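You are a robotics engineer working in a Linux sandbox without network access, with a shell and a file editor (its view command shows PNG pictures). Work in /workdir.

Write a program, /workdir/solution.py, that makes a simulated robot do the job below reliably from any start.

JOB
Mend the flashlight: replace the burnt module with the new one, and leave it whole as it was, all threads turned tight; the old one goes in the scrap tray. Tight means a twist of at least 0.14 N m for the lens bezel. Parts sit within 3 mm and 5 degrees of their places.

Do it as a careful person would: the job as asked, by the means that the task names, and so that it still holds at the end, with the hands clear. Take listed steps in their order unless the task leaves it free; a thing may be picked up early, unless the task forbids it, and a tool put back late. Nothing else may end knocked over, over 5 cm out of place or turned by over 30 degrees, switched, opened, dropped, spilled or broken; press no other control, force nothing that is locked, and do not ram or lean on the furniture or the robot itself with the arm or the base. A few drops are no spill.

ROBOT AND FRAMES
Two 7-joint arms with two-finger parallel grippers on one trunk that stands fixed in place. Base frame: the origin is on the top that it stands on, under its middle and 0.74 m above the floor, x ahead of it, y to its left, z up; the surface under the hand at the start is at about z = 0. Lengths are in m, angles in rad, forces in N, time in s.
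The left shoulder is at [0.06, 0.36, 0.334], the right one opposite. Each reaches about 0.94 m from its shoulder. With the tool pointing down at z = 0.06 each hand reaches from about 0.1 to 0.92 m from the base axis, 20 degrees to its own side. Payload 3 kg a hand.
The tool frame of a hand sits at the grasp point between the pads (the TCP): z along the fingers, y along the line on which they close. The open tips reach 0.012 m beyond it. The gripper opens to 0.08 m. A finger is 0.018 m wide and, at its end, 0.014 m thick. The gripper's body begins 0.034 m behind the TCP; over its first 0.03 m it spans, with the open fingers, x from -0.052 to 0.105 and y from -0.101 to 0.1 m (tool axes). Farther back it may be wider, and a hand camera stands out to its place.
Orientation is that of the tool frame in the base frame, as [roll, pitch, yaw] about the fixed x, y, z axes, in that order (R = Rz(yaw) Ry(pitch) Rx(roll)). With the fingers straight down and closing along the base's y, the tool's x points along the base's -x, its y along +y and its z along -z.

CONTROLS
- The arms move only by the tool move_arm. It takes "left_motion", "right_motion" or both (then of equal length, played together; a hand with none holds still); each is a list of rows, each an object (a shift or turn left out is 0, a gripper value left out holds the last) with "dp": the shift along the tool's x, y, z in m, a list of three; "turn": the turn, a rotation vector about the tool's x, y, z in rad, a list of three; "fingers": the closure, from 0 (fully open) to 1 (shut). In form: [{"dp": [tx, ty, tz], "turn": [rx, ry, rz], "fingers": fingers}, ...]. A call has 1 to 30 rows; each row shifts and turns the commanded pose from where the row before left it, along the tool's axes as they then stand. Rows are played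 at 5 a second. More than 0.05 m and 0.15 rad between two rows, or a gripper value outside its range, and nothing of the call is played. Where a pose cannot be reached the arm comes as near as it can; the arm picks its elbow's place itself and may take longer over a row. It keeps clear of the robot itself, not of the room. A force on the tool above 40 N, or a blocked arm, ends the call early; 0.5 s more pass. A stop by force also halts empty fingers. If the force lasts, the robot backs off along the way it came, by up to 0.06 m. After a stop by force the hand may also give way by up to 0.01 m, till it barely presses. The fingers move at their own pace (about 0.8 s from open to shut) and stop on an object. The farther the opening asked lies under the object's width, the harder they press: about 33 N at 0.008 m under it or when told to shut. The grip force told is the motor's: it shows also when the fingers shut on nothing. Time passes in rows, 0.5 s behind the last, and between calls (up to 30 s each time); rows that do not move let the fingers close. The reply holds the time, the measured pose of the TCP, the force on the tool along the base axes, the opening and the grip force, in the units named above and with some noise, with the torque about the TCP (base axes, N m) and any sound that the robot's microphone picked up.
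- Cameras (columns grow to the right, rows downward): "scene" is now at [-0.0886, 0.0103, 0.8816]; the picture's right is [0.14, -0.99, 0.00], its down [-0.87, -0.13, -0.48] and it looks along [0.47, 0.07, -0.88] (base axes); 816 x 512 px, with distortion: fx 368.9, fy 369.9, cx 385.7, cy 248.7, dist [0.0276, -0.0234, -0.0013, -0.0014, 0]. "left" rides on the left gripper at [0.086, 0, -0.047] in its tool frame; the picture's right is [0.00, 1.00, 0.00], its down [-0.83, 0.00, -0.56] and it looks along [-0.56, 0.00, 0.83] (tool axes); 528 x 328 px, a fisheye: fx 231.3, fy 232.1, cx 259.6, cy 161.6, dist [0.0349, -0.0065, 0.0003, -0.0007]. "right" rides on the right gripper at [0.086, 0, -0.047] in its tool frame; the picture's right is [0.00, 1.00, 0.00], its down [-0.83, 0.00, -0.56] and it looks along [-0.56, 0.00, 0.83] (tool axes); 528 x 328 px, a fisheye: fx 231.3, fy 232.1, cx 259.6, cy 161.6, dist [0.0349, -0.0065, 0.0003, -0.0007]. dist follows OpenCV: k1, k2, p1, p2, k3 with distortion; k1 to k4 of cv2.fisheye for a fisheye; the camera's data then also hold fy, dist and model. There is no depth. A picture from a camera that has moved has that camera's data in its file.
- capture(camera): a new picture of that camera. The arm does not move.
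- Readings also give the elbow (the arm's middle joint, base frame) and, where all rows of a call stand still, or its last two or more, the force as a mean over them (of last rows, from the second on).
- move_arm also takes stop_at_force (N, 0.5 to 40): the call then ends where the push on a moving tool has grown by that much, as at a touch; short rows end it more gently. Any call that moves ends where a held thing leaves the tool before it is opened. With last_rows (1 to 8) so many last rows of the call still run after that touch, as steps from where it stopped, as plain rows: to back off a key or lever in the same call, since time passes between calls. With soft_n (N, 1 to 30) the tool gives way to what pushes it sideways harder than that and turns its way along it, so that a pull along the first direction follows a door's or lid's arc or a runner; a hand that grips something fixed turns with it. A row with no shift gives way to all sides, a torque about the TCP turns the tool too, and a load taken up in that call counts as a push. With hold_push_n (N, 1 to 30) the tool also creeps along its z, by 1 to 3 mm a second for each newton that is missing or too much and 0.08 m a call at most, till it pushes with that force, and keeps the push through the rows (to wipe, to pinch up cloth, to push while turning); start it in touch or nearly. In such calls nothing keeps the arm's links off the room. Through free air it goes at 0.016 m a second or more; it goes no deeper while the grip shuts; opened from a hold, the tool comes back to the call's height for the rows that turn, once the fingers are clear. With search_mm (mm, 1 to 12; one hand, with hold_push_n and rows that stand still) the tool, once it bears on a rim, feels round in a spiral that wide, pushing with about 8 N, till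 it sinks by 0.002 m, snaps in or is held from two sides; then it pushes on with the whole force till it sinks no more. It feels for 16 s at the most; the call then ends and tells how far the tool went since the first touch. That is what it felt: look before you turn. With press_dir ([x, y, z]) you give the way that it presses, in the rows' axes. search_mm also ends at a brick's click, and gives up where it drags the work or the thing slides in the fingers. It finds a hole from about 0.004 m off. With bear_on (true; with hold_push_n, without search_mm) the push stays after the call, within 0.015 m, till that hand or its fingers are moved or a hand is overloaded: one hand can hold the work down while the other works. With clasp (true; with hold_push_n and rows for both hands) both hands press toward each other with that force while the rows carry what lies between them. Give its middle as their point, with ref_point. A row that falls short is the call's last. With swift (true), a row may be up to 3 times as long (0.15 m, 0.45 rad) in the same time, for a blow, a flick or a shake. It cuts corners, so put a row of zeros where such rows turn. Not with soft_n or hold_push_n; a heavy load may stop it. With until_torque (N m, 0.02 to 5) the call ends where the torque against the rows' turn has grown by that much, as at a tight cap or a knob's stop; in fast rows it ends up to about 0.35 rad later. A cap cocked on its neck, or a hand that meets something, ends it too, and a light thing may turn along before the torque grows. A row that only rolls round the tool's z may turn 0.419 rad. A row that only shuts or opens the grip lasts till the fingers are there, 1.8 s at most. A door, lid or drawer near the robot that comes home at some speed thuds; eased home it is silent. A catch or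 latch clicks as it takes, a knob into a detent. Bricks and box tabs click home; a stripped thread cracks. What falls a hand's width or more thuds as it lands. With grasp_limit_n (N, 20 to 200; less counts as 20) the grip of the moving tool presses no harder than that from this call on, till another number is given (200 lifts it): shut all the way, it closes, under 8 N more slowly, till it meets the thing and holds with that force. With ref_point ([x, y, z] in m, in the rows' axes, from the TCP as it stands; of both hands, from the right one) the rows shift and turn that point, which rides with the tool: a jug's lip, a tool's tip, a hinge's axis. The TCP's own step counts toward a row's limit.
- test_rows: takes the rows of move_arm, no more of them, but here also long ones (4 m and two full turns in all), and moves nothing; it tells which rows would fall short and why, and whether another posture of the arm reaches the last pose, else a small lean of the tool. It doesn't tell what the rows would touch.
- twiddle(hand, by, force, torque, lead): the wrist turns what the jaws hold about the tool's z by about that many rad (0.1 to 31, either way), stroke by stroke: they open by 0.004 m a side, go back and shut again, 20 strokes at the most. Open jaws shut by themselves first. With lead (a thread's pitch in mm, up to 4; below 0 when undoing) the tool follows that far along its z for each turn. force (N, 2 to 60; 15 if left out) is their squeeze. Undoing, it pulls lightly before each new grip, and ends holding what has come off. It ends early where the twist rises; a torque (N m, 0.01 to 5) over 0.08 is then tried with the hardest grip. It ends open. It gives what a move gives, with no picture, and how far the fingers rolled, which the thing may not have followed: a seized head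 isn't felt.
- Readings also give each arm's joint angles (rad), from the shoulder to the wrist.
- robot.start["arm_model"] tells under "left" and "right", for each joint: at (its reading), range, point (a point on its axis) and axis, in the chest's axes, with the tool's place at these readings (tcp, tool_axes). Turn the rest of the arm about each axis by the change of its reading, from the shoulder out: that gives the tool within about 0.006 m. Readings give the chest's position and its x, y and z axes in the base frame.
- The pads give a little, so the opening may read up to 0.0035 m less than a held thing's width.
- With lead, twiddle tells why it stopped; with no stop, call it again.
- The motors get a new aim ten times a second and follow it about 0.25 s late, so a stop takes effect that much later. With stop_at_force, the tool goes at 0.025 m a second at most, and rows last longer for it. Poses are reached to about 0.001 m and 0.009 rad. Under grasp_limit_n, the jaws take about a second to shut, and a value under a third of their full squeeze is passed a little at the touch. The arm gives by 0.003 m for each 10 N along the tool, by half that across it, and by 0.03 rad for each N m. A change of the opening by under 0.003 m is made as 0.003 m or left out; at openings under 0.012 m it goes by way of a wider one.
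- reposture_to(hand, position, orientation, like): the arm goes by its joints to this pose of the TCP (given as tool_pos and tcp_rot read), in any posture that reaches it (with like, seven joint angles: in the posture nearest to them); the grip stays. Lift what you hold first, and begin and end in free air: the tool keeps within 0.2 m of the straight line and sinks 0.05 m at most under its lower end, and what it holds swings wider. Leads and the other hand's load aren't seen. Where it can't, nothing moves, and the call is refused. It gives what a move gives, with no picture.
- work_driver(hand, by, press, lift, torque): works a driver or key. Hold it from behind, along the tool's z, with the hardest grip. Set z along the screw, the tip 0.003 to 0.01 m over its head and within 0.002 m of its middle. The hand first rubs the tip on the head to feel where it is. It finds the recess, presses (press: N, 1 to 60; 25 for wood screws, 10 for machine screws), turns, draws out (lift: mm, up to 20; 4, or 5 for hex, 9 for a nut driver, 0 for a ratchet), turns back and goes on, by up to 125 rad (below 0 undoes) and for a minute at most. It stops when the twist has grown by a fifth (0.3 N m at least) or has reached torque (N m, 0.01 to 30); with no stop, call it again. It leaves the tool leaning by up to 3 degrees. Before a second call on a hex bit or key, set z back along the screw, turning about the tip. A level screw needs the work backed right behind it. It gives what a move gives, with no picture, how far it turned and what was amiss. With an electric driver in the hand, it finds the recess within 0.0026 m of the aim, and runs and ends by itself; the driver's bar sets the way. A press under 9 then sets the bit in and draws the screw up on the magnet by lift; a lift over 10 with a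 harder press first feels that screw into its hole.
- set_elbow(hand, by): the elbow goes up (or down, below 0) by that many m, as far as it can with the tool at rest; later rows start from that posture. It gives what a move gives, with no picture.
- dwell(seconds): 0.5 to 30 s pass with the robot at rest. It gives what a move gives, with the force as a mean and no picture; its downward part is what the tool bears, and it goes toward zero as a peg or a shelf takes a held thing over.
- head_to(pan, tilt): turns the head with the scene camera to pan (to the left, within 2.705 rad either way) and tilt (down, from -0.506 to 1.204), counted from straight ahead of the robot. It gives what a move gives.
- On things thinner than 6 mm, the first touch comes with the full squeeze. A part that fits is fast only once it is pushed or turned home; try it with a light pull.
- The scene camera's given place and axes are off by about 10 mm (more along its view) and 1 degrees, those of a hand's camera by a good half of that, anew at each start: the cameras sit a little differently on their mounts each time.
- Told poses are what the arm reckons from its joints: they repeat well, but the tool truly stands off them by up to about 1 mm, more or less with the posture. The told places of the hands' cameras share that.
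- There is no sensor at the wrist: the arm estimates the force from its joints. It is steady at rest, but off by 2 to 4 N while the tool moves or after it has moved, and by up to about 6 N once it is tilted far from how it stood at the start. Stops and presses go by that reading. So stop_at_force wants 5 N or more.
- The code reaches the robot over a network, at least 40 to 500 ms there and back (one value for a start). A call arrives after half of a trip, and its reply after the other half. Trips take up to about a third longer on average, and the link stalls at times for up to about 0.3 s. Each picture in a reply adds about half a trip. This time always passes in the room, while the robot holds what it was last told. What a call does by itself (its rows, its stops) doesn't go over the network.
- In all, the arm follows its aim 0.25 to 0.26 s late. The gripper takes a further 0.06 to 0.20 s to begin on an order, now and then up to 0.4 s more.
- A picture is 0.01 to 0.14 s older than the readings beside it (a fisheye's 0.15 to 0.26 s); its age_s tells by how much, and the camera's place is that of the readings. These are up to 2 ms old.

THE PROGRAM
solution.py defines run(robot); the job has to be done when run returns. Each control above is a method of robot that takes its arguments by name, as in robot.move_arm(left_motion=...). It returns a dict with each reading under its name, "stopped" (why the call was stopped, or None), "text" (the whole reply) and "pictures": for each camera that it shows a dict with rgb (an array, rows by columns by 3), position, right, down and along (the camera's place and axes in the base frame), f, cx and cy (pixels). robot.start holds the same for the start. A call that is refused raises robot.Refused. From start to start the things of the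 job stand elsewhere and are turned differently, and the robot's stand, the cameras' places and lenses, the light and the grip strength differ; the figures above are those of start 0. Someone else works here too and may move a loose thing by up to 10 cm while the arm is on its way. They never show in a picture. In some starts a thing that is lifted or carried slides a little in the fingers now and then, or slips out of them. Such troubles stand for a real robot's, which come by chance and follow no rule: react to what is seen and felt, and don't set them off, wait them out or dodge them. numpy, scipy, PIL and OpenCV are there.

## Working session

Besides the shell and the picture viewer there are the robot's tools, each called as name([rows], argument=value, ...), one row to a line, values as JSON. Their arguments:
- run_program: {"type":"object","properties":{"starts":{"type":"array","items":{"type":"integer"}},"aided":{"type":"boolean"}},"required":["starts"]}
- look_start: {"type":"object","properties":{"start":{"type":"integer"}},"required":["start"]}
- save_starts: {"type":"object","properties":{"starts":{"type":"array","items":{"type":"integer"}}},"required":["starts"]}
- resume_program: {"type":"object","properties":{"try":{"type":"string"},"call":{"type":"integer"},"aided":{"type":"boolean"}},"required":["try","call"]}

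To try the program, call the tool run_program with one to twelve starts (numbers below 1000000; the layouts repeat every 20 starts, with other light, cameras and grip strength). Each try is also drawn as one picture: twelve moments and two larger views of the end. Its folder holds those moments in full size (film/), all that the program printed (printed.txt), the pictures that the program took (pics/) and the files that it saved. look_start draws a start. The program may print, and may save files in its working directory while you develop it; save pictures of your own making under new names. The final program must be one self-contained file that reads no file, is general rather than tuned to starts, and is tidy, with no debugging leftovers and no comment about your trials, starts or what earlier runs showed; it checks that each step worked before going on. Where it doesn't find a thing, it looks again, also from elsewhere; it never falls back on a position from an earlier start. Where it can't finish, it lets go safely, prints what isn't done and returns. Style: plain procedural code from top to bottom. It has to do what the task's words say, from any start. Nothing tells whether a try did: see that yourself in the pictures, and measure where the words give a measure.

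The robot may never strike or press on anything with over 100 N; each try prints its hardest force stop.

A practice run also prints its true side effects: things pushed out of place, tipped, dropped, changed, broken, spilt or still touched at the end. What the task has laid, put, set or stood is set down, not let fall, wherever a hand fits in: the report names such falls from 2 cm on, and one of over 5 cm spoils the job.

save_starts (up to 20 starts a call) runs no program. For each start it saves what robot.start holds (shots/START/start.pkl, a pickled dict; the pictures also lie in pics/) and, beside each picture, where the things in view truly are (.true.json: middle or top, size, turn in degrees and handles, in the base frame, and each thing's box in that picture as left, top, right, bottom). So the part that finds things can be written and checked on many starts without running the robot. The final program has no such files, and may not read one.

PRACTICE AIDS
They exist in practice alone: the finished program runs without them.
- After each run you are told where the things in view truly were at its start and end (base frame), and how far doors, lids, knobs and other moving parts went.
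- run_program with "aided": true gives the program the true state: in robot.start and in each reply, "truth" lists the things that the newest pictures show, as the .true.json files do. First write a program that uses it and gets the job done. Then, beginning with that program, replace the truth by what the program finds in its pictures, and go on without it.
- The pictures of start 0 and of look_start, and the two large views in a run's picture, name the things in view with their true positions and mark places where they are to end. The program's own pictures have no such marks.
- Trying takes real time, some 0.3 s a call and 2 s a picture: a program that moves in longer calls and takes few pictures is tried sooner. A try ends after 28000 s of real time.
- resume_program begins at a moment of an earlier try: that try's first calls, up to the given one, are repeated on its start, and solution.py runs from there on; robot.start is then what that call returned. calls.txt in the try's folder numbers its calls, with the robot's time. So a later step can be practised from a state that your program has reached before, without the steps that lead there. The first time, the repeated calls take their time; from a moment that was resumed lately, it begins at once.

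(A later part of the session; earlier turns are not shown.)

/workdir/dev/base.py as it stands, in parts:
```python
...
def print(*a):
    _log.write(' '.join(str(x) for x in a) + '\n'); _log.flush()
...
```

View /workdir/my/chk302.png

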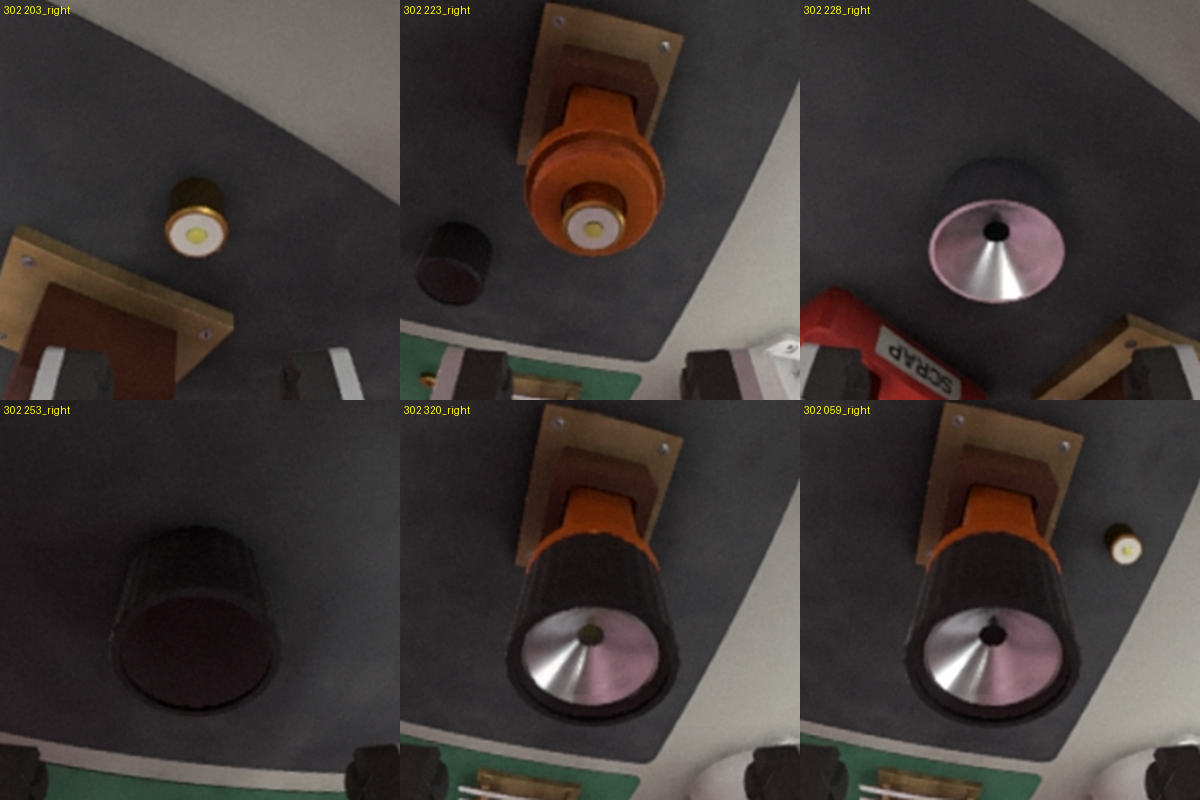

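View /workdir/my/chk300.png

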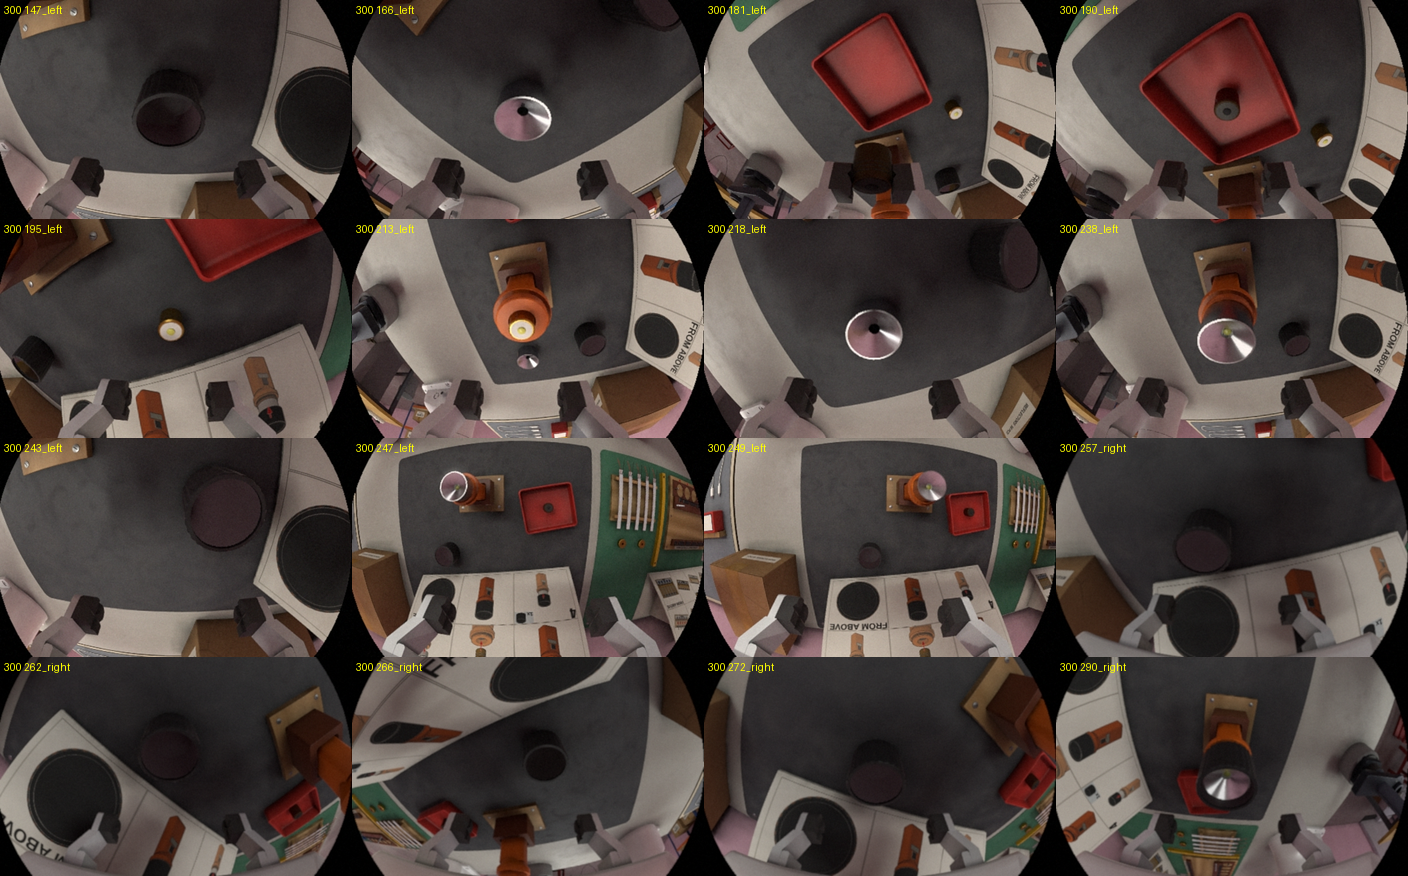

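View /workdir/my/chk305.png

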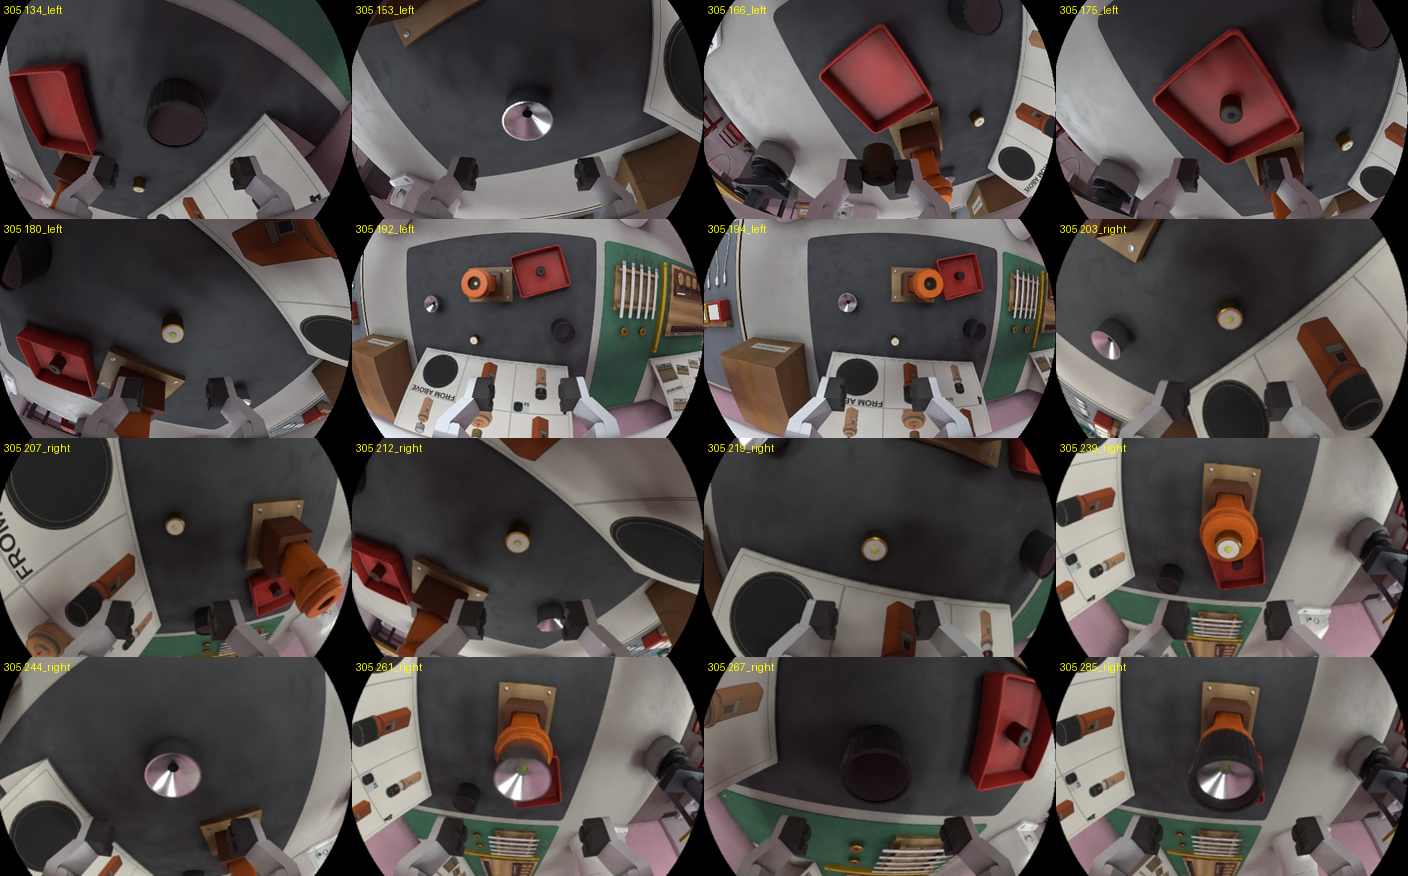

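```bash
cd /workdir; python3 - <<'E'
import json,glob,os
rows=[l.split() for l in open('runs/039_start305/calls.txt') if l[0].isdigit()]
caps=[i for i,r in enumerate(rows) if r[3]=='capture']
pics=sorted(glob.glob('runs/039_start305/pics/*.png'))[3:]
m={os.path.basename(p)[:3]:c for p,c in zip(pics,caps)}
a,b=m['180'],m['192']
for i in range(a,b+1): print(rows[i][0], round(float(rows[i][1])-float(rows[i-1][1]),1), rows[i][3])
print('--- an ordinary grasp for comparison')
a=m['219']
for i in range(a,a+10): print(rows[i][0], round(float(rows[i][1])-float(rows[i-1][1]),1), rows[i][3])
E
cmp solution.py runs/039_start305/solution.py && echo same; grep -c -i -E 'truth|pickle|open\(|np\.save|dev\(' solution.py
```

```text
150 0.1 capture
151 0.8 move_arm
152 1.0 move_arm
153 2.5 move_arm
154 0.8 move_arm
155 1.0 move_arm
156 1.6 move_arm
157 1.2 move_arm
158 2.5 move_arm
159 6.0 move_arm
160 0.1 capture
--- an ordinary grasp for comparison
184 0.0 capture
185 0.8 move_arm
186 1.0 move_arm
187 2.7 move_arm
188 0.8 move_arm
189 0.8 move_arm
190 1.7 move_arm
191 1.8 move_arm
192 2.2 move_arm
193 3.8 move_arm
same
0
```

```bash
cd /workdir; cat > solution.py <<'E'
def run(robot):
    print({k: v for k, v in robot.start.items() if k in ("t", "left_tool_pos", "left_gripper_width", "left_finger_force", "stopped")})
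E
```

```text
(no output)
```

resume_program(try="039_start305", call=156)

```text
start 305: the program ran to its end; ended at 266 s after 0 calls; force stops 0; side effects: none; picture: runs/040_start305/film.png
truly, at the start (base frame, m): new module middle [0.435, -0.025, 0.013], turned -78.0 degrees; reflector middle [0.325, -0.03, 0.144], turned -90.0 degrees; lens bezel middle [0.325, -0.03, 0.142], turned -90.0 degrees; burnt module middle [0.325, -0.03, 0.131], turned -90.0 degrees; scrap tray top [0.294, 0.091, 0.006], turned -73.0 degrees; carton of reflectors middle [0.59, -0.435, 0.075], turned -94.0 degrees; flashlight leaflet middle [0.616, -0.043, 0.135], turned -96.0 degrees; flashlight middle [0.325, -0.03, 0.071], turned -90.0 degrees; brass thumb nut middle [0.44, 0.34, 0.009], turned -90.0 degrees; scrap tray middle [0.294, 0.091, 0.016], turned -73.0 degrees; short led strip middle [0.309, 0.312, 0.027], turned 180.0 degrees
truly, at the end (base frame, m): new module middle [0.464, -0.076, 0.013], turned -78.0 degrees; reflector middle [0.366, -0.189, 0.016], turned -100.0 degrees; lens bezel middle [0.436, 0.149, 0.023], turned -91.0 degrees; burnt module middle [0.295, 0.091, 0.017], turned -100.0 degrees; scrap tray top [0.294, 0.091, 0.006], turned -73.0 degrees; flashlight middle [0.325, -0.03, 0.071], turned -90.0 degrees; flashlight leaflet middle [0.616, -0.043, 0.135], turned -96.0 degrees; scrap tray middle [0.294, 0.091, 0.016], turned -73.0 degrees; short led strip middle [0.309, 0.312, 0.027], turned 180.0 degrees; brass thumb nut middle [0.44, 0.34, 0.009], turned -90.0 degrees; red work lamp middle [0.365, -0.67, 0.028], turned -90.0 degrees; short led strip middle [0.309, 0.343, 0.027], turned 180.0 degrees; carton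 of reflectors middle [0.59, -0.435, 0.075], turned -94.0 degrees; short led strip middle [0.309, 0.374, 0.027], turned 180.0 degrees; yellow work lamp middle [0.365, -0.775, 0.028], turned -90.0 degrees; brass thumb nut middle [0.44, 0.415, 0.009], turned -90.0 degrees
{'stopped': None, 't': 266.0, 'left_tool_pos': [0.435, -0.0252, 0.026], 'left_gripper_width': 0.0, 'left_finger_force': 26.4}
```

```bash
cd /workdir; cp dev/final_c.py solution.py; cmp solution.py runs/039_start309/solution.py && python3 -m py_compile solution.py && echo "restored: solution.py is the file tested on 300-309"; wc -l solution.py
```

```text
restored: solution.py is the file tested on 300-309
1084 solution.py
```

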